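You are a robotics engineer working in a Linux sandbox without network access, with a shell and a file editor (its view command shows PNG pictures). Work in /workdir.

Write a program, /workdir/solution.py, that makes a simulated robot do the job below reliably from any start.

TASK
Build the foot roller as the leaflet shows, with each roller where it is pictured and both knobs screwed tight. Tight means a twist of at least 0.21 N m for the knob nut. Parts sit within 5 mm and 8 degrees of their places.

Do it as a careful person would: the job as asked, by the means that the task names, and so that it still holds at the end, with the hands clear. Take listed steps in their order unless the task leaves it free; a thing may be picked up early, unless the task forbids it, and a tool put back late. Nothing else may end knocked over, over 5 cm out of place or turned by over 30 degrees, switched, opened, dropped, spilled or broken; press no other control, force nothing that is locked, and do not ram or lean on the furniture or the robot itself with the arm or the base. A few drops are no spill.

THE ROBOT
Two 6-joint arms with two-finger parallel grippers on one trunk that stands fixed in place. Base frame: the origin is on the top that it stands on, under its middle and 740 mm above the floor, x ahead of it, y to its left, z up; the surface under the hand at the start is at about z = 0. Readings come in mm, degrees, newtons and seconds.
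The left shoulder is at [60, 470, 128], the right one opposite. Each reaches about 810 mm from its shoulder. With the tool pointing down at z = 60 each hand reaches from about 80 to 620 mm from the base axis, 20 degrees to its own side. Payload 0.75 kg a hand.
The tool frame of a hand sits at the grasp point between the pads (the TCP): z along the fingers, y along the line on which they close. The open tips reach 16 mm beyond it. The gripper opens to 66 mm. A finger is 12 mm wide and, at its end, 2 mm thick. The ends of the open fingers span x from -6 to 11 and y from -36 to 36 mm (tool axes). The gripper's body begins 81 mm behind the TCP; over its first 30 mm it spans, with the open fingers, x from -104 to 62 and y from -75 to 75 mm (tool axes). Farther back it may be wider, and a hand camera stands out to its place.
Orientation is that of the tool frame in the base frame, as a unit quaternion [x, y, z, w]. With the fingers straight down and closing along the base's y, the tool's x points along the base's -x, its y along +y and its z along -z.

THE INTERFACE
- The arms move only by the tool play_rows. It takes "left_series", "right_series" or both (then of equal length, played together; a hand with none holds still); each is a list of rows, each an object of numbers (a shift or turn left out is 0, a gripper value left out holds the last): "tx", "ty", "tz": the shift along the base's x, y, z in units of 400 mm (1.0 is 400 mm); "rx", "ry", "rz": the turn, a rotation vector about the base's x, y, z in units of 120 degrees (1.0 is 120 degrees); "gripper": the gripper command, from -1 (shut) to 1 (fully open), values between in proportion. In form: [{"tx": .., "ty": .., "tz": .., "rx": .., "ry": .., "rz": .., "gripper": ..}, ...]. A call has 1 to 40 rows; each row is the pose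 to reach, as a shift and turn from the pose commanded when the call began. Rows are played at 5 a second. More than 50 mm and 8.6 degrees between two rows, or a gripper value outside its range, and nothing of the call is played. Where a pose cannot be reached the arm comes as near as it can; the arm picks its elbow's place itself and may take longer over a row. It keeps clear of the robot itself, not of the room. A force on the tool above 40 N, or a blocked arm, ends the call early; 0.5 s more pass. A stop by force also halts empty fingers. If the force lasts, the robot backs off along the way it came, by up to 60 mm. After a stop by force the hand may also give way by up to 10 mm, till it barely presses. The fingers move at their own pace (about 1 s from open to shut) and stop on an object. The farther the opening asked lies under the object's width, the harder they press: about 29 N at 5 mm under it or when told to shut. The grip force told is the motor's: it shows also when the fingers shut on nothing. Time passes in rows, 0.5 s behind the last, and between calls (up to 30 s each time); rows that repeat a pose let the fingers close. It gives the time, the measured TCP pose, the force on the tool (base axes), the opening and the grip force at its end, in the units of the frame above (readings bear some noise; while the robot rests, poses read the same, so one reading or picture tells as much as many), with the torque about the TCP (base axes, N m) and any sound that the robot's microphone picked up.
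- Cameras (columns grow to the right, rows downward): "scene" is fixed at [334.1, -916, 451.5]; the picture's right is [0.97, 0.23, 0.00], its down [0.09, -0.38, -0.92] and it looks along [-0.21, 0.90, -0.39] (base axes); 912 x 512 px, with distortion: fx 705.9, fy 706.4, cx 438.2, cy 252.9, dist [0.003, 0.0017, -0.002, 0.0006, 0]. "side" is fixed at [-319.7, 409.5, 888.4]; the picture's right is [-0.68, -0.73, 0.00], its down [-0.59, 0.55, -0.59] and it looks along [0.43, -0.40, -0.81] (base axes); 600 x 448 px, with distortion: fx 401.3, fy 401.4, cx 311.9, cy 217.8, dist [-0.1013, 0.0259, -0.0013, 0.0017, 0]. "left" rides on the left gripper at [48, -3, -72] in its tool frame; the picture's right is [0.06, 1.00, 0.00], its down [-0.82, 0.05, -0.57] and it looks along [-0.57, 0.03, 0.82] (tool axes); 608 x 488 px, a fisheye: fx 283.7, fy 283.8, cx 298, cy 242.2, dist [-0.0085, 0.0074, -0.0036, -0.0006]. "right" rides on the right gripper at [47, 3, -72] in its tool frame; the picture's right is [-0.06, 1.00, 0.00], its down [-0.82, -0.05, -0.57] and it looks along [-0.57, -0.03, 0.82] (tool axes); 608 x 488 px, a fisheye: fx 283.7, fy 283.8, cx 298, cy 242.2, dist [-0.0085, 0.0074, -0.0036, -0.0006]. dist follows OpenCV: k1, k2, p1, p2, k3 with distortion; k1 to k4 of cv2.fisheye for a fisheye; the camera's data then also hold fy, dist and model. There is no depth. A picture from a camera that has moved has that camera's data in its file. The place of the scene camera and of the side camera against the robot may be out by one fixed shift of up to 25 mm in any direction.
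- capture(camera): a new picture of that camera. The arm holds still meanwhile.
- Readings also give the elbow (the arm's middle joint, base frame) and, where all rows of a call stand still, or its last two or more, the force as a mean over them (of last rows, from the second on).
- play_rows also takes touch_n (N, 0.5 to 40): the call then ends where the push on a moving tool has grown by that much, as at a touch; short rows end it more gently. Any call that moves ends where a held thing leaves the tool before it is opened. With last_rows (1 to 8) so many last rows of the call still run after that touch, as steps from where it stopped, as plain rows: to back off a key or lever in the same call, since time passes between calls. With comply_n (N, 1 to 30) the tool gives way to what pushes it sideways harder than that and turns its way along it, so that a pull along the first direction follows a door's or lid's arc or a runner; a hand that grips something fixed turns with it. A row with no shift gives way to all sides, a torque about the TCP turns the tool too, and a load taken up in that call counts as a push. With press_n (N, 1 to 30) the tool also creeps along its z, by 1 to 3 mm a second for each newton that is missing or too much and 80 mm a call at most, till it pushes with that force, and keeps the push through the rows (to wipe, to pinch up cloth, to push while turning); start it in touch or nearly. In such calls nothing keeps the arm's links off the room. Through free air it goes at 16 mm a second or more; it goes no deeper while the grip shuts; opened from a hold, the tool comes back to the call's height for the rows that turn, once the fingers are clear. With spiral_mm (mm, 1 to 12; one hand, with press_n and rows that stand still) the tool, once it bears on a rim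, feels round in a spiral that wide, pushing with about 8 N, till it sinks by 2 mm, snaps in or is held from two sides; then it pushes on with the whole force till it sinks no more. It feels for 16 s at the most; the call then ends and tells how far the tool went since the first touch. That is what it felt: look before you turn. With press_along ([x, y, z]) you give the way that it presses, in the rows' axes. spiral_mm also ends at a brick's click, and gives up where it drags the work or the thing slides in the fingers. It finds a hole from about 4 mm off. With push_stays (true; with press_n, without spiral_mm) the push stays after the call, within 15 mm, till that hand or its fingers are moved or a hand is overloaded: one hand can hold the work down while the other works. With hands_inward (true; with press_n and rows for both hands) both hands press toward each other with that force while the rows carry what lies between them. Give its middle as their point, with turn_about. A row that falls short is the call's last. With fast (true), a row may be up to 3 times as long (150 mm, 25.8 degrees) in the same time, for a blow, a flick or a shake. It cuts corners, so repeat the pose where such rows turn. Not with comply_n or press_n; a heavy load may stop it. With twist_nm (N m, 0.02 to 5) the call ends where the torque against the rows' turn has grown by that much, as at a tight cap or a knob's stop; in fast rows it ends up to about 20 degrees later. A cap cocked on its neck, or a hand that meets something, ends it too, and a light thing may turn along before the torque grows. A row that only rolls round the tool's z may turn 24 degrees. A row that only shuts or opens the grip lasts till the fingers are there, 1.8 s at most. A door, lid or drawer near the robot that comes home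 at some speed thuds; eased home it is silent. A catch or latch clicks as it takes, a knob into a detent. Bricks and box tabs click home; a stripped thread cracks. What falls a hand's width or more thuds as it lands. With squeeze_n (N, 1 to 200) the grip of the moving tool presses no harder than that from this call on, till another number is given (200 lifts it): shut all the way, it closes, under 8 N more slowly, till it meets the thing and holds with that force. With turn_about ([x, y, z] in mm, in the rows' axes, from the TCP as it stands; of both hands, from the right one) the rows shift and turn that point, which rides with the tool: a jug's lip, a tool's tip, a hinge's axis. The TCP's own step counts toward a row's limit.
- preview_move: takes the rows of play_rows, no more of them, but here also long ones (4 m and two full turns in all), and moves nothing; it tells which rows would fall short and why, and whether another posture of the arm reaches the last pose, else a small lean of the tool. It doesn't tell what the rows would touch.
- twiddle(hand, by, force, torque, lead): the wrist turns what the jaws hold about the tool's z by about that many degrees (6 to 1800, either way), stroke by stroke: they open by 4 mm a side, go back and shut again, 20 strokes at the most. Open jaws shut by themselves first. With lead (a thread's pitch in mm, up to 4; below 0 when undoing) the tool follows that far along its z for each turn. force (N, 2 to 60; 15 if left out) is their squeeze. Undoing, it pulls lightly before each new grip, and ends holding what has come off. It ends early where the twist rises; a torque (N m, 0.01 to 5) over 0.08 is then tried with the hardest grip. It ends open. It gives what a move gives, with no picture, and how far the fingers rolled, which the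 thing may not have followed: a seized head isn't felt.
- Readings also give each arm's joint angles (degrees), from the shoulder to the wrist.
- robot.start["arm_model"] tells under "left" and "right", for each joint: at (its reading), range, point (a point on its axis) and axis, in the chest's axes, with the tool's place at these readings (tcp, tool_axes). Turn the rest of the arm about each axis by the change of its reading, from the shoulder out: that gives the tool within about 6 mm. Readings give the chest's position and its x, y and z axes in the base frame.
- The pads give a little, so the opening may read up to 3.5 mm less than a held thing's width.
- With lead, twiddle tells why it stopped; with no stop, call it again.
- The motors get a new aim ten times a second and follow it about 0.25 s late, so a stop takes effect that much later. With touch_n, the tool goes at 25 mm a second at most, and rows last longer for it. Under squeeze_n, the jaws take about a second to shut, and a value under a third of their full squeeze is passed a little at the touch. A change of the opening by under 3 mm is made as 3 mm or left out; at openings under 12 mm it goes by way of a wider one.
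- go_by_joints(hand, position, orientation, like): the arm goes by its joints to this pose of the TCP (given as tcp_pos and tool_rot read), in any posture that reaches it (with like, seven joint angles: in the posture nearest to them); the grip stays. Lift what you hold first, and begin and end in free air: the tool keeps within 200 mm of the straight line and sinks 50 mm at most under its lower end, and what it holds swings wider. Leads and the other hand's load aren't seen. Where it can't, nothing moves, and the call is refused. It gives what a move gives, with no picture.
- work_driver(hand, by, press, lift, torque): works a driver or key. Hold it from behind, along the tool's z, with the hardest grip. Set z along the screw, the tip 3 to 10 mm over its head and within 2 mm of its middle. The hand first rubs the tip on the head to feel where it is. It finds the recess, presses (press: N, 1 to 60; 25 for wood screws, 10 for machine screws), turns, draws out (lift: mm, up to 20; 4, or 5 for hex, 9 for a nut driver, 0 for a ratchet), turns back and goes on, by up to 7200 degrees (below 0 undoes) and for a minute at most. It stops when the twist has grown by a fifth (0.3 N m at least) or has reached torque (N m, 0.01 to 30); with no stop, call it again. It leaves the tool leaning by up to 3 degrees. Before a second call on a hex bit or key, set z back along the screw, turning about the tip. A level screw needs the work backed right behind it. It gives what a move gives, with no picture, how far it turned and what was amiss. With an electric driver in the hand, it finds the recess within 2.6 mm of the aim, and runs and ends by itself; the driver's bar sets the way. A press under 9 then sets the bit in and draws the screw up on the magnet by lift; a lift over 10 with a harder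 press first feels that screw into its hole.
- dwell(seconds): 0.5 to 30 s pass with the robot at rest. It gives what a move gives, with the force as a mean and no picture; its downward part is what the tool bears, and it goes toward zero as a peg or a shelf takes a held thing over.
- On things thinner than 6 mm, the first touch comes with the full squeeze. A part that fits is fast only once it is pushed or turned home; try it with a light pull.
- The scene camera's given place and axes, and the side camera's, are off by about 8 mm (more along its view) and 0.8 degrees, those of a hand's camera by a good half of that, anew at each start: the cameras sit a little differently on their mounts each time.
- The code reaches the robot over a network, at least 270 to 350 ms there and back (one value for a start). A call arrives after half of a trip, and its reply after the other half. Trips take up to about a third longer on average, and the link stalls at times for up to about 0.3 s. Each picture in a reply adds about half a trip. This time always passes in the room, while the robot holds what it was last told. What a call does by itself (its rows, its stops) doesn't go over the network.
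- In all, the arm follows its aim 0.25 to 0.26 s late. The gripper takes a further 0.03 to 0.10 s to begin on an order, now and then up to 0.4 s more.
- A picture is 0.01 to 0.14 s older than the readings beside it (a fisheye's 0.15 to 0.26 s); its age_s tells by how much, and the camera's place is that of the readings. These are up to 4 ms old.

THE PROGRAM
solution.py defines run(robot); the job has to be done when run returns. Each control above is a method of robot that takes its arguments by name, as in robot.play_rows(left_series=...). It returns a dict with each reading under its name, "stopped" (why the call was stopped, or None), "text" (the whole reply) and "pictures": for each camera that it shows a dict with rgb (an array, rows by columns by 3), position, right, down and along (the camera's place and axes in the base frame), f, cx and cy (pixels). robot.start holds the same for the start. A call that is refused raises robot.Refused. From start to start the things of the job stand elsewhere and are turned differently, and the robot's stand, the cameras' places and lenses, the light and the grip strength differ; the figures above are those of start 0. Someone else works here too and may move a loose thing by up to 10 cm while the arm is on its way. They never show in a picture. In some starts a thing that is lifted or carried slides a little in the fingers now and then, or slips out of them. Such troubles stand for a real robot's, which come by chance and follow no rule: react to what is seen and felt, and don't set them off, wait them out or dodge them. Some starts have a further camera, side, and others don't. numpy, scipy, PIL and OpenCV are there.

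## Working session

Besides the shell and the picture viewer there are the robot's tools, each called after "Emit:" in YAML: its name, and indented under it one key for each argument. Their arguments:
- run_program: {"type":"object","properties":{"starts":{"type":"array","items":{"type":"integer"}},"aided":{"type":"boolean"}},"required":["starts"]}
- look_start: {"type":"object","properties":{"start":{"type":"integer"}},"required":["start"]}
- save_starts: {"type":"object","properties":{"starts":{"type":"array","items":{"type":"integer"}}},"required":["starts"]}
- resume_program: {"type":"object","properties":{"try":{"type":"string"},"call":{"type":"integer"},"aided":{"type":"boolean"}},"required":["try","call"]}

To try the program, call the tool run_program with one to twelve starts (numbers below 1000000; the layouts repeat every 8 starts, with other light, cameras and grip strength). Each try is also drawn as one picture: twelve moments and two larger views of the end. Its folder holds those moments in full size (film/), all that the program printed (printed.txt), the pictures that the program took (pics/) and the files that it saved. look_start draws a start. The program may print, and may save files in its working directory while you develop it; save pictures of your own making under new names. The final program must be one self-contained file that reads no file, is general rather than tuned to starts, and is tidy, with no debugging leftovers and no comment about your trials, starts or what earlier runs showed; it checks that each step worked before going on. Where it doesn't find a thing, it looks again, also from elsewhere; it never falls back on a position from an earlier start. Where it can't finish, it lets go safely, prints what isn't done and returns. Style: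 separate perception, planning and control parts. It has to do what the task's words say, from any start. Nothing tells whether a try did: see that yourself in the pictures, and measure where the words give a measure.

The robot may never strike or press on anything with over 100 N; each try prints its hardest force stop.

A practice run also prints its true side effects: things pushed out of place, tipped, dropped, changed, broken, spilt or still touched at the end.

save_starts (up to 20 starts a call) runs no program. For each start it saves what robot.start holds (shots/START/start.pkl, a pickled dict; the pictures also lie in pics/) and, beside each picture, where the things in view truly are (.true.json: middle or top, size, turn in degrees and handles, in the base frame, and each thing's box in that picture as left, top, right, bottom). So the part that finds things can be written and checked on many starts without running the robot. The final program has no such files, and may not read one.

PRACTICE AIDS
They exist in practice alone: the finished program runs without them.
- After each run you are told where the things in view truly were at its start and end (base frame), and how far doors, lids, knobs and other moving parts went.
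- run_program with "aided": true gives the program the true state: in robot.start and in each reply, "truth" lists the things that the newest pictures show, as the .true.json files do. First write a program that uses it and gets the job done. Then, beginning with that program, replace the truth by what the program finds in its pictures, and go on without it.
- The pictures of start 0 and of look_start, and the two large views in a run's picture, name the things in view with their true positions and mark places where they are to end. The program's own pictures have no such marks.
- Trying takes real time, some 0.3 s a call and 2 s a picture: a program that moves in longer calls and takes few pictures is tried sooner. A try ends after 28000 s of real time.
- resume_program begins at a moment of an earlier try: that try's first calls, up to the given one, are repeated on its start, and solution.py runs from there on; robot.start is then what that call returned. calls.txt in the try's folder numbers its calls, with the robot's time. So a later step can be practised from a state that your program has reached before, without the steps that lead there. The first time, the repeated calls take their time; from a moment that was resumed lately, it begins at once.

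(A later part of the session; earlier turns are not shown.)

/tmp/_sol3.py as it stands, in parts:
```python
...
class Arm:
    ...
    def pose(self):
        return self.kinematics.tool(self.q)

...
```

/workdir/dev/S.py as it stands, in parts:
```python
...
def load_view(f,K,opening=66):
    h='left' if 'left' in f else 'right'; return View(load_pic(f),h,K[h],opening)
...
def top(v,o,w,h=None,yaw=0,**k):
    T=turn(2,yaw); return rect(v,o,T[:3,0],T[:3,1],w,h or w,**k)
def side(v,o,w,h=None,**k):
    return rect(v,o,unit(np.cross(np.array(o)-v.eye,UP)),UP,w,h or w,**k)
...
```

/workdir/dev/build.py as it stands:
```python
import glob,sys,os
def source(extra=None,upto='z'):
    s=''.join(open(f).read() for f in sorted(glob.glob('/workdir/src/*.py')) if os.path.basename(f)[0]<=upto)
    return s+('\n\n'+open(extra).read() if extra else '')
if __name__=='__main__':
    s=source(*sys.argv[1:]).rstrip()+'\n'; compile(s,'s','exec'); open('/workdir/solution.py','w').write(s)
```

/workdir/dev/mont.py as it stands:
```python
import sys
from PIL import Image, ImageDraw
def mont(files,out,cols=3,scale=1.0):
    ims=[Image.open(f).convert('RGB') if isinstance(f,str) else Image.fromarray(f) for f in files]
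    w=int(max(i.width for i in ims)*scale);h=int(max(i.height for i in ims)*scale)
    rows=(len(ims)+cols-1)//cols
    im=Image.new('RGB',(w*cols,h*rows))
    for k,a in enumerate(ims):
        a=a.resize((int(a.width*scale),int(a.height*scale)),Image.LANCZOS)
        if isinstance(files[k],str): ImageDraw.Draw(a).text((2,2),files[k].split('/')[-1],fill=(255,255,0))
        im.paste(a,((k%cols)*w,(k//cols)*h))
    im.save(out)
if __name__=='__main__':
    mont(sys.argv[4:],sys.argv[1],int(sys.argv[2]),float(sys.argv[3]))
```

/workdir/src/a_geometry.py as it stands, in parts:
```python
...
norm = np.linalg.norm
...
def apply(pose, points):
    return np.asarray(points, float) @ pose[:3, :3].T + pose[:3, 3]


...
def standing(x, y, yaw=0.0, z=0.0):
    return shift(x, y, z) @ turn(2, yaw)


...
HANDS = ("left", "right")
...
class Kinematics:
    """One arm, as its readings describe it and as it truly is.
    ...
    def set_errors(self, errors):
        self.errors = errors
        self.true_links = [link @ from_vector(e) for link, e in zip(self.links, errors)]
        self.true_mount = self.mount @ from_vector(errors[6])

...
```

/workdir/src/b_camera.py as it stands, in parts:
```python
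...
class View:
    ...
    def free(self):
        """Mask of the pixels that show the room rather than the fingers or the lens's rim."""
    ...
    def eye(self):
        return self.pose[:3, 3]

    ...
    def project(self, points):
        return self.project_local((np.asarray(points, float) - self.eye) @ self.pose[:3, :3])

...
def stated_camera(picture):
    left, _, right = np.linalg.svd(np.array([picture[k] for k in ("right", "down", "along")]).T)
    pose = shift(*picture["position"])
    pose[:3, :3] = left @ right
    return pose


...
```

Emit:
run_program:
  starts: [0,1,2,3,12,13,14,15]
  aided: true

```text
start 0: the program ran to its end; ended at 157 s after 56 calls; force stops 0; side effects: none; picture: runs/009_start0/film.png
truly, at the start (base frame, mm): roller frame middle [173.0, -23.0, 82.0], turned -96.0 degrees; axle middle [246.0, 236.0, 73.0], turned -93.0 degrees; axle middle [243.0, 190.0, 73.0], turned -93.0 degrees; axle middle [241.0, 144.0, 73.0], turned -93.0 degrees; ribbed roller middle [10.0, 141.0, 14.0], turned -88.0 degrees; knobbed roller middle [-3.0, -111.0, 14.0], turned -110.0 degrees; knobbed roller middle [82.0, -229.0, 14.0], turned -119.0 degrees; ribbed roller middle [102.0, 240.0, 14.0], turned -54.0 degrees; ribbed roller middle [170.0, 184.0, 14.0], turned -79.0 degrees; knobbed roller middle [92.0, -164.0, 14.0], turned -81.0 degrees; knobbed roller middle [166.0, -262.0, 14.0], turned -77.0 degrees; ribbed roller middle [164.0, 285.0, 14.0], turned -89.0 degrees; long roller middle [43.0, 339.0, 27.0], turned -101.0 degrees; long roller middle [114.0, -348.0, 27.0], turned -71.0 degrees; top cheek middle [232.0, -293.0, 10.0], turned -92.0 degrees; knob nut middle [85.0, 124.0, 13.0], turned -99.0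 degrees
truly, at the end (base frame, mm): roller frame middle [173.0, -23.0, 82.0], turned -96.0 degrees; axle middle [246.0, 236.0, 73.0], turned -93.0 degrees; axle middle [243.0, 190.0, 73.0], turned -93.0 degrees; axle middle [241.0, 144.0, 73.0], turned -93.0 degrees; ribbed roller middle [10.0, 141.0, 14.0], turned -88.0 degrees; knobbed roller middle [-3.0, -111.0, 14.0], turned -110.0 degrees; knobbed roller middle [82.0, -229.0, 14.0], turned -119.0 degrees; ribbed roller middle [102.0, 240.0, 14.0], turned -54.0 degrees; ribbed roller middle [170.0, 184.0, 14.0], turned -79.0 degrees; knobbed roller middle [92.0, -164.0, 14.0], turned -81.0 degrees; knobbed roller middle [166.0, -262.0, 14.0], turned -77.0 degrees; ribbed roller middle [164.0, 285.0, 14.0], turned -89.0 degrees; long roller middle [43.0, 339.0, 27.0], turned -101.0 degrees; long roller middle [114.0, -348.0, 27.0], turned -71.0 degrees; top cheek middle [232.0, -293.0, 10.0], turned -92.0 degrees; knob nut middle [85.0, 124.0, 13.0], turned -99.0 degrees

start 1: the program crashed; ended at 4 s after 1 calls; force stops 0; side effects: none; picture: runs/009_start1/film.png
truly, at the start (base frame, mm): roller frame middle [189.0, 16.0, 82.0], turned -87.0 degrees; axle middle [237.0, 339.0, 73.0], turned -98.0 degrees; axle middle [231.0, 294.0, 73.0], turned -98.0 degrees; axle middle [225.0, 248.0, 73.0], turned -98.0 degrees; ribbed roller middle [78.0, 128.0, 14.0], turned -73.0 degrees; knobbed roller middle [-2.0, -149.0, 14.0], turned -118.0 degrees; knobbed roller middle [35.0, -233.0, 14.0], turned -58.0 degrees; ribbed roller middle [-8.0, 230.0, 14.0], turned -88.0 degrees; ribbed roller middle [262.0, 82.0, 14.0], turned -77.0 degrees; knobbed roller middle [94.0,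 -118.0, 14.0], turned -103.0 degrees; knobbed roller middle [145.0, -241.0, 14.0], turned -78.0 degrees; ribbed roller middle [75.0, 195.0, 14.0], turned -129.0 degrees; long roller middle [140.0, 319.0, 27.0], turned -57.0 degrees; long roller middle [169.0, -348.0, 27.0], turned -63.0 degrees; top cheek middle [273.0, -295.0, 10.0], turned -109.0 degrees; knob nut middle [113.0, -35.0, 13.0], turned -118.0 degrees
truly, at the end (base frame, mm): roller frame middle [189.0, 16.0, 82.0], turned -87.0 degrees; axle middle [237.0, 339.0, 73.0], turned -98.0 degrees; axle middle [231.0, 294.0, 73.0], turned -98.0 degrees; axle middle [225.0, 248.0, 73.0], turned -98.0 degrees; ribbed roller middle [78.0, 128.0, 14.0], turned -73.0 degrees; knobbed roller middle [-2.0, -149.0, 14.0], turned -118.0 degrees; knobbed roller middle [35.0, -233.0, 14.0], turned -58.0 degrees; ribbed roller middle [-8.0, 230.0, 14.0], turned -88.0 degrees; ribbed roller middle [262.0, 82.0, 14.0], turned -77.0 degrees; knobbed roller middle [94.0, -118.0, 14.0], turned -103.0 degrees; knobbed roller middle [145.0, -241.0, 14.0], turned -78.0 degrees; ribbed roller middle [75.0, 195.0, 14.0], turned -129.0 degrees; long roller middle [140.0, 319.0, 27.0], turned -57.0 degrees; long roller middle [169.0, -348.0, 27.0], turned -63.0 degrees; top cheek middle [273.0, -295.0, 10.0], turned -109.0 degrees; knob nut middle [113.0, -35.0, 13.0], turned -118.0 degrees
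Traceback (most recent call last):
  File "solution.py", line 610, in run
    if a.pose[2,3]<265: a.move(raised(a.pose,270-a.pose[2,3]))
                        ~~~~~~^^^^^^^^^^^^^^^^^^^^^^^^^^^^^^^^
  File "solution.py", line 525, in move
    return self.follow(self.line(goal, step), **options)
                       ~~~~~~~~~^^^^^^^^^^^^
  File "solution.py", line 521, in line
    raise Trouble("the way is out of reach")
<run_path>.Trouble: the way is out of reach

start 2: the program ran to its end; ended at 157 s after 56 calls; force stops 0; side effects: none; picture: runs/009_start2/film.png
truly, at the start (base frame, mm): roller frame middle [165.0, -18.0, 82.0], turned 97.0 degrees; axle middle [71.0, -320.0, 73.0], turned 92.0 degrees; axle middle [70.0, -274.0, 73.0], turned 92.0 degrees; axle middle [69.0, -228.0, 73.0], turned 92.0 degrees; ribbed roller middle [256.0, -167.0, 14.0], turned 70.0 degrees; knobbed roller middle [289.0, 87.0, 14.0], turned 93.0 degrees; knobbed roller middle [223.0, 136.0, 14.0], turned 97.0 degrees; ribbed roller middle [270.0, -236.0, 14.0], turned 69.0 degrees; ribbed roller middle [3.0, -165.0, 14.0], turned 82.0 degrees; knobbed roller middle [145.0, 189.0, 14.0], turned 95.0 degrees; knobbed roller middle [171.0, 262.0, 14.0], turned 99.0 degrees; ribbed roller middle [181.0, -266.0, 14.0], turned 110.0 degrees; long roller middle [150.0, -343.0, 27.0], turned 81.0 degrees; long roller middle [176.0, 360.0, 27.0], turned 108.0 degrees; top cheek middle [52.0, 199.0, 10.0], turned 102.0 degrees; knob nut middle [243.0, -98.0, 13.0], turned 113.0 degrees
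truly, at the end (base frame, mm): roller frame middle [165.0, -18.0, 82.0], turned 97.0 degrees; axle middle [71.0, -320.0, 73.0], turned 92.0 degrees; axle middle [70.0, -274.0, 73.0], turned 92.0 degrees; axle middle [69.0, -228.0, 73.0], turned 92.0 degrees; ribbed roller middle [256.0, -167.0, 14.0], turned 70.0 degrees; knobbed roller middle [289.0, 87.0, 14.0], turned 93.0 degrees; knobbed roller middle [223.0, 136.0, 14.0], turned 97.0 degrees; ribbed roller middle [270.0, -236.0, 14.0], turned 69.0 degrees; ribbed roller middle [3.0, -165.0, 14.0], turned 82.0 degrees; knobbed roller middle [145.0, 189.0, 14.0], turned 95.0 degrees; knobbed roller middle [171.0, 262.0, 14.0], turned 99.0 degrees; ribbed roller middle [181.0, -266.0, 14.0], turned 110.0 degrees; long roller middle [150.0, -343.0, 27.0], turned 81.0 degrees; long roller middle [176.0, 360.0, 27.0], turned 108.0 degrees; top cheek middle [52.0, 199.0, 10.0], turned 102.0 degrees; knob nut middle [243.0, -98.0, 13.0], turned 113.0 degrees

start 3: the program ran to its end; ended at 154 s after 56 calls; force stops 0; side effects: none; picture: runs/009_start3/film.png
truly, at the start (base frame, mm): roller frame middle [158.0, 7.0, 82.0], turned -111.0 degrees; axle middle [365.0, 258.0, 73.0], turned -120.0 degrees; axle middle [342.0, 218.0, 73.0], turned -120.0 degrees; axle middle [319.0, 178.0, 73.0], turned -120.0 degrees; ribbed roller middle [58.0, 176.0, 14.0], turned -101.0 degrees; knobbed roller middle [26.0, -177.0, 14.0], turned -77.0 degrees; knobbed roller middle [104.0, -277.0, 14.0], turned -89.0 degrees; ribbed roller middle [84.0, 286.0, 14.0], turned -92.0 degrees; ribbed roller middle [232.0, 171.0, 14.0], turned -84.0 degrees; knobbed roller middle [93.0, -185.0,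 14.0], turned -115.0 degrees; knobbed roller middle [166.0, -213.0, 14.0], turned -90.0 degrees; ribbed roller middle [146.0, 269.0, 14.0], turned -122.0 degrees; long roller middle [221.0, 367.0, 27.0], turned -57.0 degrees; long roller middle [71.0, -347.0, 27.0], turned -86.0 degrees; top cheek middle [263.0, -290.0, 10.0], turned -97.0 degrees; knob nut middle [52.0, 96.0, 13.0], turned -72.0 degrees
truly, at the end (base frame, mm): roller frame middle [158.0, 7.0, 82.0], turned -111.0 degrees; axle middle [365.0, 258.0, 73.0], turned -120.0 degrees; axle middle [342.0, 218.0, 73.0], turned -120.0 degrees; axle middle [319.0, 178.0, 73.0], turned -120.0 degrees; ribbed roller middle [58.0, 176.0, 14.0], turned -101.0 degrees; knobbed roller middle [26.0, -177.0, 14.0], turned -77.0 degrees; knobbed roller middle [104.0, -277.0, 14.0], turned -89.0 degrees; ribbed roller middle [84.0, 286.0, 14.0], turned -92.0 degrees; ribbed roller middle [232.0, 171.0, 14.0], turned -84.0 degrees; knobbed roller middle [93.0, -185.0, 14.0], turned -115.0 degrees; knobbed roller middle [166.0, -213.0, 14.0], turned -90.0 degrees; ribbed roller middle [146.0, 269.0, 14.0], turned -122.0 degrees; long roller middle [221.0, 367.0, 27.0], turned -57.0 degrees; long roller middle [71.0, -347.0, 27.0], turned -86.0 degrees; top cheek middle [263.0, -290.0, 10.0], turned -97.0 degrees; knob nut middle [52.0, 96.0, 13.0], turned -72.0 degrees

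start 12: the program ran to its end; ended at 152 s after 54 calls; force stops 0; side effects: none; picture: runs/009_start12/film.png
truly, at the start (base frame, mm): roller frame middle [188.0, 21.0, 82.0], turned -86.0 degrees; axle middle [363.0, 259.0, 73.0], turned -126.0 degrees; axle middle [337.0, 222.0, 73.0], turned -126.0 degrees; axle middle [310.0, 184.0, 73.0], turned -126.0 degrees; ribbed roller middle [26.0, 184.0, 14.0], turned -68.0 degrees; knobbed roller middle [87.0, -109.0, 14.0], turned -105.0 degrees; knobbed roller middle [63.0, -186.0, 14.0], turned -123.0 degrees; ribbed roller middle [30.0, 258.0, 14.0], turned -78.0 degrees; ribbed roller middle [295.0, 55.0, 14.0], turned -59.0 degrees; knobbed roller middle [151.0, -177.0, 14.0], turned -102.0 degrees; knobbed roller middle [157.0, -253.0, 14.0], turned -69.0 degrees; ribbed roller middle [214.0, 207.0, 14.0], turned -103.0 degrees; long roller middle [157.0, 360.0, 27.0], turned -119.0 degrees; long roller middle [149.0, -368.0, 27.0], turned -104.0 degrees; top cheek middle [231.0, -260.0, 10.0], turned -94.0 degrees; knob nut middle [73.0, 116.0, 13.0], turned -59.0 degrees
truly, at the end (base frame, mm): roller frame middle [188.0, 21.0, 82.0], turned -86.0 degrees; axle middle [363.0, 259.0, 73.0], turned -126.0 degrees; axle middle [337.0, 222.0, 73.0], turned -126.0 degrees; axle middle [310.0, 184.0, 73.0], turned -126.0 degrees; ribbed roller middle [26.0, 184.0, 14.0], turned -68.0 degrees; knobbed roller middle [87.0, -109.0, 14.0], turned -105.0 degrees; knobbed roller middle [63.0, -186.0, 14.0], turned -123.0 degrees; ribbed roller middle [30.0, 258.0, 14.0], turned -78.0 degrees; ribbed roller middle [295.0, 55.0, 14.0], turned -59.0 degrees; knobbed roller middle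 [151.0, -177.0, 14.0], turned -102.0 degrees; knobbed roller middle [157.0, -253.0, 14.0], turned -69.0 degrees; ribbed roller middle [214.0, 207.0, 14.0], turned -103.0 degrees; long roller middle [157.0, 360.0, 27.0], turned -119.0 degrees; long roller middle [149.0, -368.0, 27.0], turned -104.0 degrees; top cheek middle [231.0, -260.0, 10.0], turned -94.0 degrees; knob nut middle [73.0, 116.0, 13.0], turned -59.0 degrees

start 13: the program ran to its end; ended at 160 s after 56 calls; force stops 0; side effects: none; picture: runs/009_start13/film.png
truly, at the start (base frame, mm): roller frame middle [170.0, -9.0, 82.0], turned 100.0 degrees; axle middle [-20.0, -223.0, 73.0], turned 78.0 degrees; axle middle [-11.0, -178.0, 73.0], turned 78.0 degrees; axle middle [-1.0, -133.0, 73.0], turned 78.0 degrees; ribbed roller middle [252.0, -128.0, 14.0], turned 68.0 degrees; knobbed roller middle [235.0, 187.0, 14.0], turned 77.0 degrees; knobbed roller middle [331.0, 193.0, 14.0], turned 122.0 degrees; ribbed roller middle [204.0, -226.0, 14.0], turned 104.0 degrees; ribbed roller middle [69.0, -107.0, 14.0], turned 71.0 degrees; knobbed roller middle [152.0, 159.0, 14.0], turned 90.0 degrees; knobbed roller middle [139.0, 232.0, 14.0], turned 114.0 degrees; ribbed roller middle [81.0, -271.0, 14.0], turned 94.0 degrees; long roller middle [261.0, -329.0, 27.0], turned 60.0 degrees; long roller middle [236.0, 313.0, 27.0], turned 62.0 degrees; top cheek middle [-2.0, 230.0, 10.0], turned 75.0 degrees; knob nut middle [282.0, -62.0, 13.0], turned 129.0 degrees
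truly, at the end (base frame, mm): roller frame middle [170.0, -9.0, 82.0], turned 100.0 degrees; axle middle [-20.0, -223.0, 73.0], turned 78.0 degrees; axle middle [-11.0, -178.0, 73.0], turned 78.0 degrees; axle middle [-1.0, -133.0, 73.0], turned 78.0 degrees; ribbed roller middle [252.0, -128.0, 14.0], turned 68.0 degrees; knobbed roller middle [235.0, 187.0, 14.0], turned 77.0 degrees; knobbed roller middle [331.0, 193.0, 14.0], turned 122.0 degrees; ribbed roller middle [204.0, -226.0, 14.0], turned 104.0 degrees; ribbed roller middle [69.0, -107.0, 14.0], turned 71.0 degrees; knobbed roller middle [152.0, 159.0, 14.0], turned 90.0 degrees; knobbed roller middle [139.0, 232.0, 14.0], turned 114.0 degrees; ribbed roller middle [81.0, -271.0, 14.0], turned 94.0 degrees; long roller middle [261.0, -329.0, 27.0], turned 60.0 degrees; long roller middle [236.0, 313.0, 27.0], turned 62.0 degrees; top cheek middle [-2.0, 230.0, 10.0], turned 75.0 degrees; knob nut middle [282.0, -62.0, 13.0], turned 129.0 degrees

start 14: the program ran to its end; ended at 148 s after 55 calls; force stops 0; side effects: none; picture: runs/009_start14/film.png
truly, at the start (base frame, mm): roller frame middle [183.0, 72.0, 82.0], turned -91.0 degrees; axle middle [267.0, 389.0, 73.0], turned -91.0 degrees; axle middle [266.0, 343.0, 73.0], turned -91.0 degrees; axle middle [266.0, 297.0, 73.0], turned -91.0 degrees; ribbed roller middle [-22.0, 168.0, 14.0], turned -113.0 degrees; knobbed roller middle [100.0, 23.0, 14.0], turned -58.0 degrees; knobbed roller middle [91.0, -107.0, 14.0], turned -122.0 degrees; ribbed roller middle [76.0, 345.0, 14.0], turned -110.0 degrees; ribbed roller middle [163.0, 231.0, 14.0], turned -107.0 degrees; knobbed roller middle [175.0, -93.0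, 14.0], turned -83.0 degrees; knobbed roller middle [166.0, -174.0, 14.0], turned -103.0 degrees; ribbed roller middle [185.0, 296.0, 14.0], turned -68.0 degrees; long roller middle [234.0, 458.0, 27.0], turned -113.0 degrees; long roller middle [58.0, -243.0, 27.0], turned -70.0 degrees; top cheek middle [262.0, -185.0, 10.0], turned -86.0 degrees; knob nut middle [58.0, 155.0, 13.0], turned -108.0 degrees
truly, at the end (base frame, mm): roller frame middle [183.0, 72.0, 82.0], turned -91.0 degrees; axle middle [267.0, 389.0, 73.0], turned -91.0 degrees; axle middle [266.0, 343.0, 73.0], turned -91.0 degrees; axle middle [266.0, 297.0, 73.0], turned -91.0 degrees; ribbed roller middle [-22.0, 168.0, 14.0], turned -113.0 degrees; knobbed roller middle [100.0, 23.0, 14.0], turned -58.0 degrees; knobbed roller middle [91.0, -107.0, 14.0], turned -122.0 degrees; ribbed roller middle [76.0, 345.0, 14.0], turned -110.0 degrees; ribbed roller middle [163.0, 231.0, 14.0], turned -107.0 degrees; knobbed roller middle [175.0, -93.0, 14.0], turned -83.0 degrees; knobbed roller middle [166.0, -174.0, 14.0], turned -103.0 degrees; ribbed roller middle [185.0, 296.0, 14.0], turned -68.0 degrees; long roller middle [234.0, 458.0, 27.0], turned -113.0 degrees; long roller middle [58.0, -243.0, 27.0], turned -70.0 degrees; top cheek middle [262.0, -185.0, 10.0], turned -86.0 degrees; knob nut middle [58.0, 155.0, 13.0], turned -108.0 degrees

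start 15: the program ran to its end; ended at 153 s after 55 calls; force stops 0; side effects: none; picture: runs/009_start15/film.png
truly, at the start (base frame, mm): roller frame middle [194.0, 5.0, 82.0], turned -92.0 degrees; axle middle [286.0, 194.0, 73.0], turned -89.0 degrees; axle middle [287.0, 148.0, 73.0], turned -89.0 degrees; axle middle [288.0, 102.0, 73.0], turned -89.0 degrees; ribbed roller middle [34.0, 199.0, 14.0], turned -93.0 degrees; knobbed roller middle [50.0, -114.0, 14.0], turned -53.0 degrees; knobbed roller middle [51.0, -253.0, 14.0], turned -112.0 degrees; ribbed roller middle [64.0, 278.0, 14.0], turned -74.0 degrees; ribbed roller middle [112.0, 155.0, 14.0], turned -79.0 degrees; knobbed roller middle [289.0, -62.0, 14.0], turned -72.0 degrees; knobbed roller middle [158.0, -214.0, 14.0], turned -70.0 degrees; ribbed roller middle [177.0, 229.0, 14.0], turned -107.0 degrees; long roller middle [250.0, 354.0, 27.0], turned -93.0 degrees; long roller middle [70.0, -322.0, 27.0], turned -64.0 degrees; top cheek middle [248.0, -280.0, 10.0], turned -94.0 degrees; knob nut middle [27.0, 93.0, 13.0], turned -84.0 degrees
truly, at the end (base frame, mm): roller frame middle [194.0, 5.0, 82.0], turned -92.0 degrees; axle middle [286.0, 194.0, 73.0], turned -89.0 degrees; axle middle [287.0, 148.0, 73.0], turned -89.0 degrees; axle middle [288.0, 102.0, 73.0], turned -89.0 degrees; ribbed roller middle [34.0, 199.0, 14.0], turned -93.0 degrees; knobbed roller middle [50.0, -114.0, 14.0], turned -53.0 degrees; knobbed roller middle [51.0, -253.0, 14.0], turned -112.0 degrees; ribbed roller middle [64.0, 278.0, 14.0], turned -74.0 degrees; ribbed roller middle [112.0, 155.0, 14.0], turned -79.0 degrees; knobbed roller middle [289.0, -62.0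, 14.0], turned -72.0 degrees; knobbed roller middle [158.0, -214.0, 14.0], turned -70.0 degrees; ribbed roller middle [177.0, 229.0, 14.0], turned -107.0 degrees; long roller middle [250.0, 354.0, 27.0], turned -93.0 degrees; long roller middle [70.0, -322.0, 27.0], turned -64.0 degrees; top cheek middle [248.0, -280.0, 10.0], turned -94.0 degrees; knob nut middle [27.0, 93.0, 13.0], turned -84.0 degrees
```

```bash
cd /workdir/dev; cat ../runs/009_*/out.txt | sed 's/np\.[a-z0-9]*//g'; cat >> S.py <<'E'
def survey(d):
    c=pickle.load(open(d+'/cal.pkl','rb')); K={h:Kinematics(c['sh'][h],c['mount'][h]) for h in HANDS}
    for h in HANDS: K[h].set_errors(c['err'][h])
    V=[load_view(f,K) for f in sorted(glob.glob(d+'/pics/*.png')) if '/000_' not in f][:24]
    return K,V,c
RUNS=[f'/workdir/runs/009_start{s}' for s in (0,2,3,12,13,14,15)]
E
python3 - <<'E'
from S import *
ims=[]
for d in RUNS[:6]:
    K,V,c=survey(d)
    X,Y=np.meshgrid(np.arange(460,-160,-2.),np.arange(560,-560,-2.),indexing='ij')
    P=np.stack([X,Y,X*0+20],-1); st=[]
    for v in V:
        u=v.project(P).astype(np.float32); im=cv2.remap(v.rgb,u,None,cv2.INTER_LINEAR).astype(np.float32)
        ok=cv2.remap(v.free,u,None,cv2.INTER_NEAREST)>0
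        ok&=norm(P-v.eye,axis=-1)<1.7*v.eye[2]
        im[~ok]=np.nan; st.append(im)
    m=np.nan_to_num(np.nanmedian(st,0)).astype(np.uint8); n=np.isfinite(np.array(st)[...,0]).sum(0)
    m[(n<4)]//=2
    ims.append(m)
mont(ims,'/tmp/m.png',2,1.35)
E
```

```text
True [((1369), (0.2871059021273989)), ((975), (0.26455502182492796))] 0.19171964900000038
True [((1282), (0.2989717321535123)), ((1485), (0.2577005733544853))] 0.23392001900000015
True [((953), (0.2728621388496376)), ((1027), (0.255246334063602))] 0.17080915099999983
True [((1212), (0.2612189749517356)), ((1093), (0.25502173733216127))] 0.22992131399999982
True [((741), (0.28312391239094953)), ((1208), (0.2772300358230692))] 0.21333498399999984
True [((1035), (0.276641104281485)), ((899), (0.29016428742324685))] 0.201037935
True [((1114), (0.3259703570764714)), ((1569), (0.2629556440424062))] 0.2380035679999999<stdin>:12: RuntimeWarning: All-NaN slice encountered
```

View /tmp/m.png

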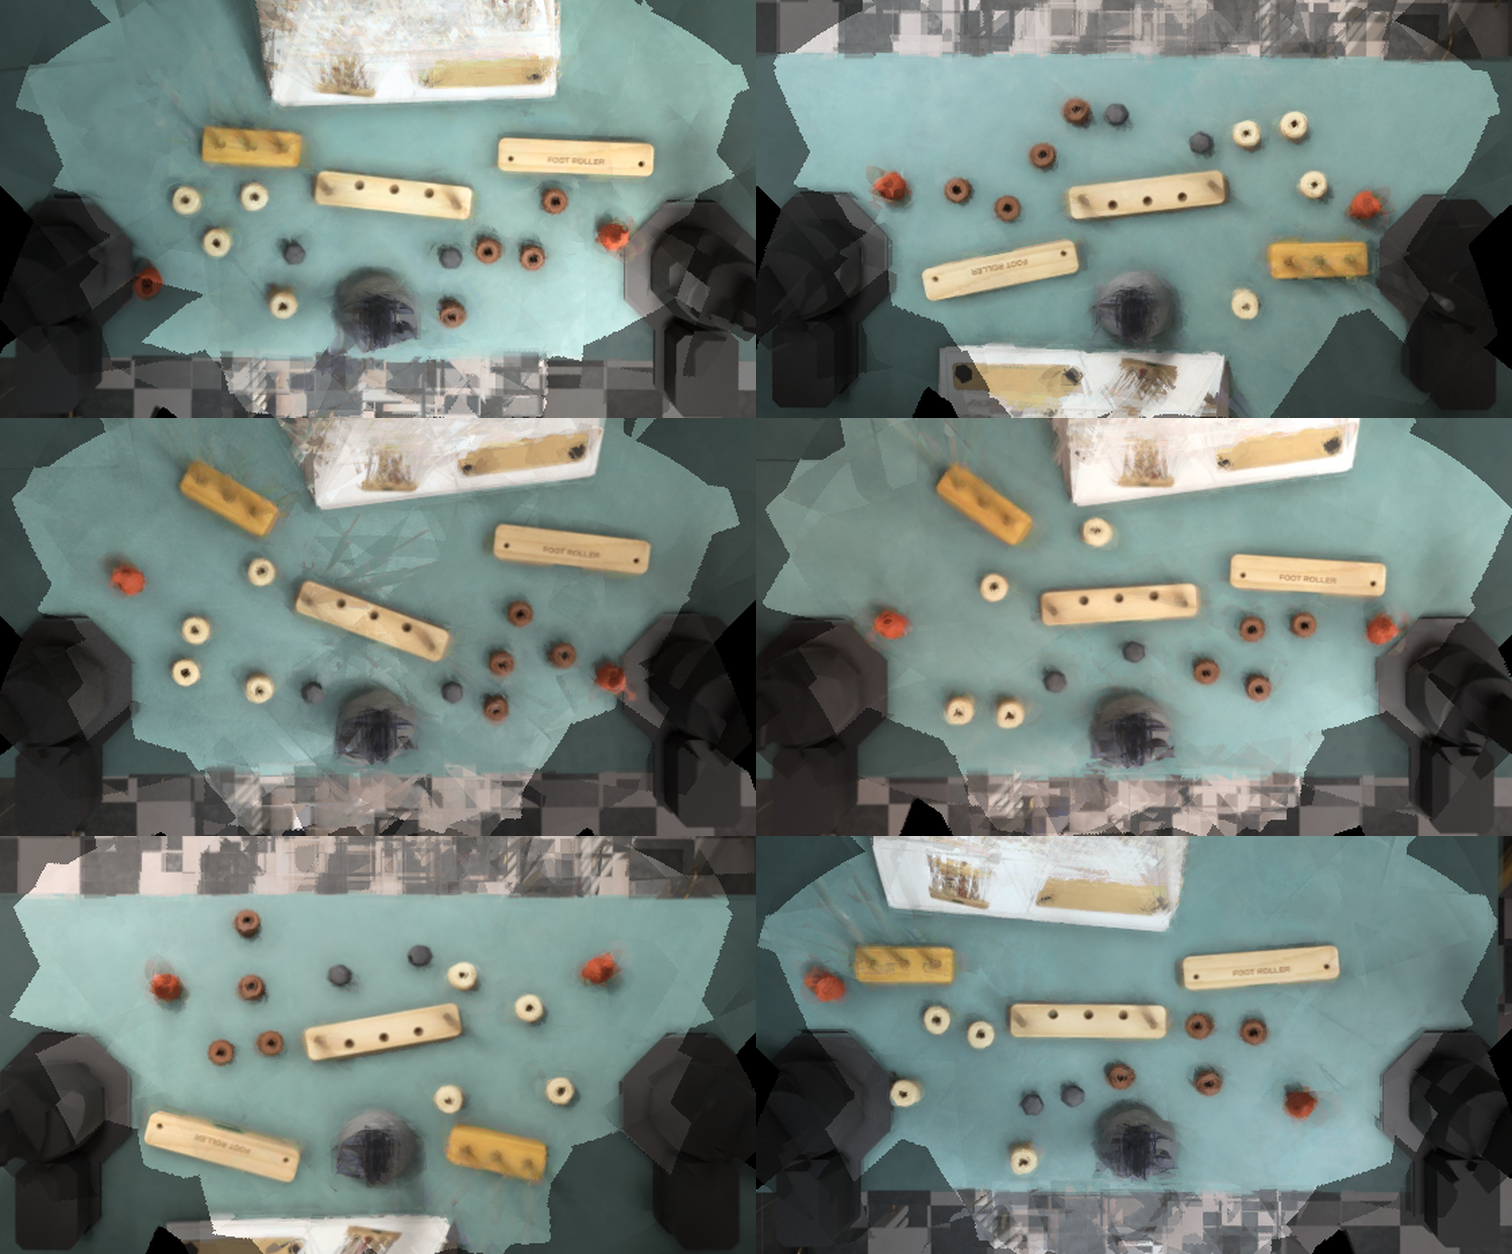

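```bash
cd /workdir/dev; python3 - <<'E'
from S import *
print({(t['name'],tuple(t['size'])) for f in glob.glob('/workdir/shots/*/pics/*.true.json') for t in json.load(open(f))['things']})
print([l for l in open('../runs/008_start0/calls.txt')][118:126])
# base from scene camera
ims=[]
class SV:
    def __init__(s,p):
        s.rgb=p['rgb']; s.pose=stated_camera(p); s.eye=s.pose[:3,3]; s.p=p
    def project(s,P):
        l=(P-s.eye)@s.pose[:3,:3]; return l[...,:2]/l[...,2:]*s.p['f']+[s.p['cx'],s.p['cy']]
K,V,c=survey(RUNS[0])
for st in range(16):
    p=pickle.load(open(f'/workdir/shots/{st}/start.pkl','rb'))['pictures']['scene']; v=SV(p)
    for y in(-470,470):
        u=v.project(np.array([60,y,80.])); d=norm(v.eye-[60,y,80])
        if 100<u[0]<800 and 80<u[1]<450 and len(ims)<3 and d<1000:
            v.rgb=(255*(p['rgb']/255.)**.55).astype(np.uint8); ims.append(side(v,(60,y,100),360,300,px=500,tick=40,title=f'{st} {v.eye.round()}'))
sc=sorted(V,key=lambda v:-v.free[tuple(np.clip(v.project([60,-400,60.]).astype(int)[::-1],0,487))].astype(float)*1000+norm(v.eye-[60,-470,60]))
for v in sc[:3]:
    v.rgb=(255*(v.rgb/255.)**.55).astype(np.uint8); ims.append(top(v,(60,-470,20),360,300,px=500,tick=40,title=str(v.eye.round())))
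mont(ims,'/tmp/m.png',3,1)
E
```

```text
{('ribbed roller', (37.0, 37.0, 27.0)), ('knob nut', (32.0, 32.0, 25.0)), ('roller frame', (230.0, 48.0, 163.0)), ('top cheek', (230.0, 48.0, 20.0)), ('axle', (12.0, 12.0, 136.0)), ('long roller', (37.0, 37.0, 54.0)), ('knobbed roller', (37.0, 37.0, 27.0))}
['119 193.1 s capture\n', '120 194.7 s play_rows\n', '121 195.8 s play_rows\n', '122 196.9 s play_rows\n', '123 198.0 s play_rows\n', '124 199.1 s play_rows\n', '125 200.2 s play_rows\n', '126 201.3 s play_rows\n']
```

View /tmp/m.png

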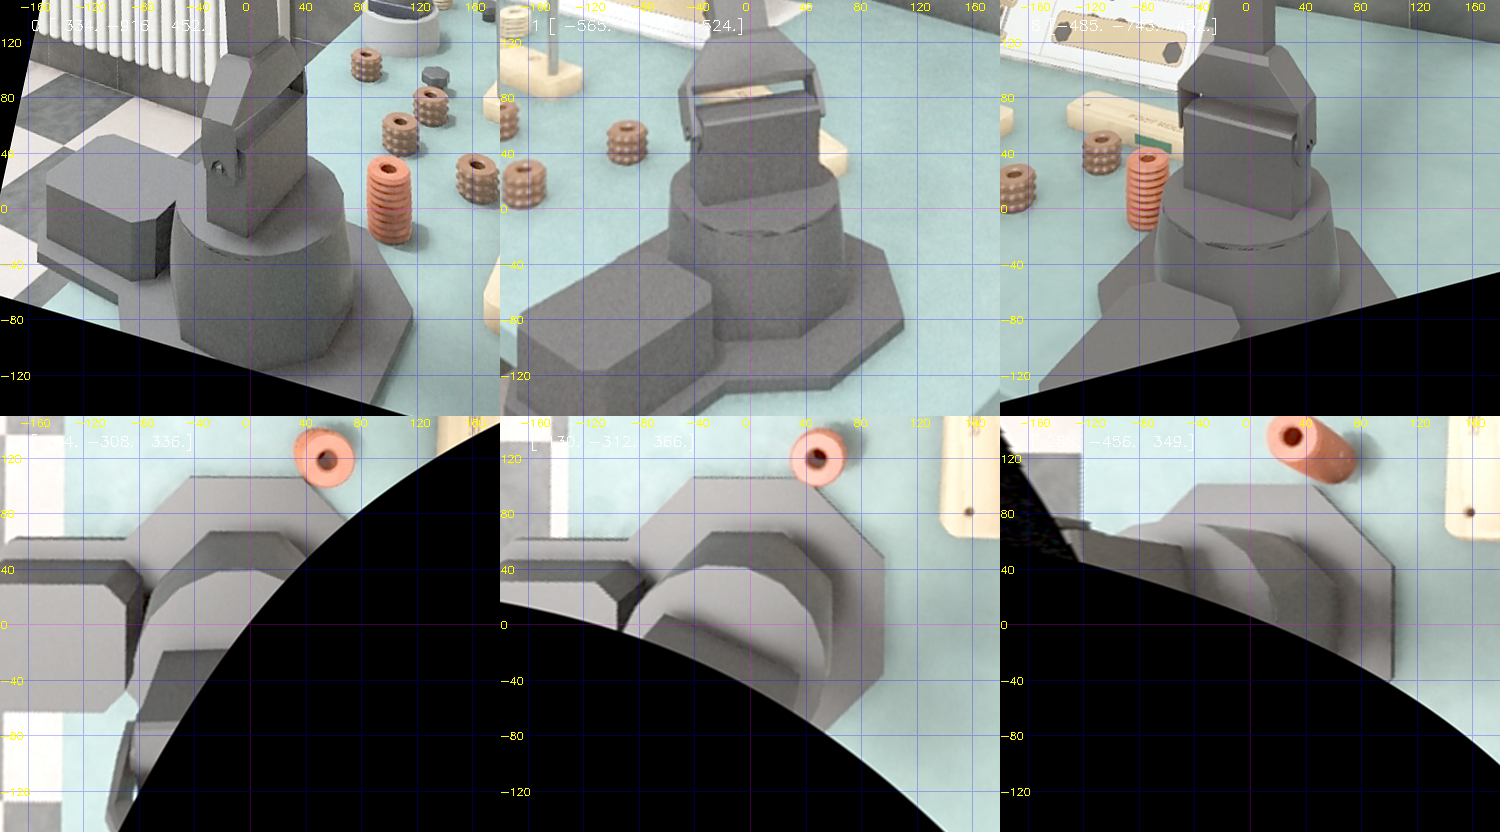

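```bash
cd /workdir/dev; cat >> S.py <<'E'
def truths(st):
    th={}
    for f in glob.glob(f'/workdir/shots/{st%8}/pics/*.true.json'):
        for t in json.load(open(f))['things']: th[(t['name'],tuple(t['centre']))]=t
    return list(th.values())
E
python3 - <<'E'
from S import *
rng=np.random.default_rng(0); D={}
for d in RUNS:
    K,V,c=survey(d); st=int(d.split('start')[1])
    for v in V:
        P=np.c_[rng.uniform(0,320,600),rng.uniform(-350,350,600),np.zeros(600)]
        def samp(P):
            u=v.project(P).round().astype(int); ok=(u>0).all(1)&(u<[607,487]).all(1)&(norm(P-v.eye,axis=1)<1.6*v.eye[2]); u=u[ok]; u=u[v.free[u[:,1],u[:,0]]>0]
            return np.log(cv2.GaussianBlur(v.rgb,(0,0),.7)[u[:,1],u[:,0]]+8.)
        t=samp(P); t=t[t[:,1]-t[:,0]>.05]; ref=np.median(t,0)
        D.setdefault('ref',[]).append(ref[None]); D.setdefault('table',[]).append(np.c_[t,t-ref])
        for th in truths(st):
            s=np.array(th['size'])*.28; c0=np.array(th['centre'])
            if 'frame' in th['name']: s[2]=5;c0[2]=10
            if 'axle' in th['name']: s[:2]=1
            p=apply(standing(*c0[:2],th['yaw'],c0[2]),rng.uniform(-1,1,(20,3))*s); x=samp(p); D.setdefault(th['name'],[]).append(np.c_[x,x-ref])
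            if 'axle' in th['name']:
                p=apply(standing(*c0[:2],th['yaw'],20),[[0,15,0],[0,-15,0],[20,12,0]]); x=samp(p); D.setdefault('rack',[]).append(np.c_[x,x-ref])
for k,x in D.items():
    x=np.concatenate(x); o=''
    for j in range(0,x.shape[1],3):
        for n,f in (('RG',x[:,j]-x[:,j+1]),('GB',x[:,j+1]-x[:,j+2]),('L',x[:,j+1])): o+=f' {n}{np.percentile(f,[4,50,96])}'
        o+=' |'
    print(f'{k:15}',o)
E
```

```text
ref              RG[-0.24 -0.19 -0.13] GB[-0.01  0.03  0.05] L[4.92 5.14 5.34] |
table            RG[-0.24 -0.18 -0.1 ] GB[-0.01  0.03  0.06] L[4.7  5.12 5.36] | RG[-0.03  0.    0.07] GB[-0.02 -0.    0.02] L[-0.39  0.    0.16] |
roller frame     RG[0.   0.09 0.22] GB[0.07 0.19 0.32] L[4.61 5.39 5.57] | RG[0.16 0.28 0.41] GB[0.04 0.16 0.28] L[-0.49  0.27  0.39] |
axle             RG[-0.09  0.08  0.28] GB[0.05 0.19 0.53] L[4.69 4.97 5.25] | RG[0.1  0.27 0.45] GB[0.02 0.16 0.5 ] L[-0.36 -0.15  0.03] |
rack             RG[0.04 0.25 0.34] GB[0.14 0.59 0.69] L[4.74 5.06 5.38] | RG[0.23 0.44 0.5 ] GB[0.12 0.57 0.66] L[-0.4  -0.05  0.17] |
ribbed roller    RG[0.   0.09 0.31] GB[0.09 0.21 0.44] L[3.93 5.31 5.56] | RG[0.17 0.28 0.49] GB[0.06 0.18 0.41] L[-1.19  0.21  0.39] |
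knobbed roller   RG[0.11 0.33 0.5 ] GB[0.09 0.23 0.37] L[3.   4.5  5.05] | RG[0.31 0.52 0.69] GB[0.06 0.2  0.34] L[-2.11 -0.64 -0.12] |
long roller      RG[0.41 0.71 0.96] GB[0.13 0.33 0.48] L[3.22 4.45 5.08] | RG[0.58 0.89 1.15] GB[0.1  0.29 0.45] L[-1.91 -0.66 -0.14] |
top cheek        RG[0.02 0.13 0.2 ] GB[0.14 0.24 0.32] L[5.04 5.33 5.54] | RG[0.2  0.32 0.39] GB[0.12 0.21 0.28] L[-0.03  0.21  0.32] |
knob nut         RG[-0.14  0.    0.07] GB[-0.05  0.    0.07] L[3.74 4.52 4.95] | RG[0.05 0.19 0.22] GB[-0.06 -0.03  0.04] L[-1.36 -0.6  -0.21] |
```

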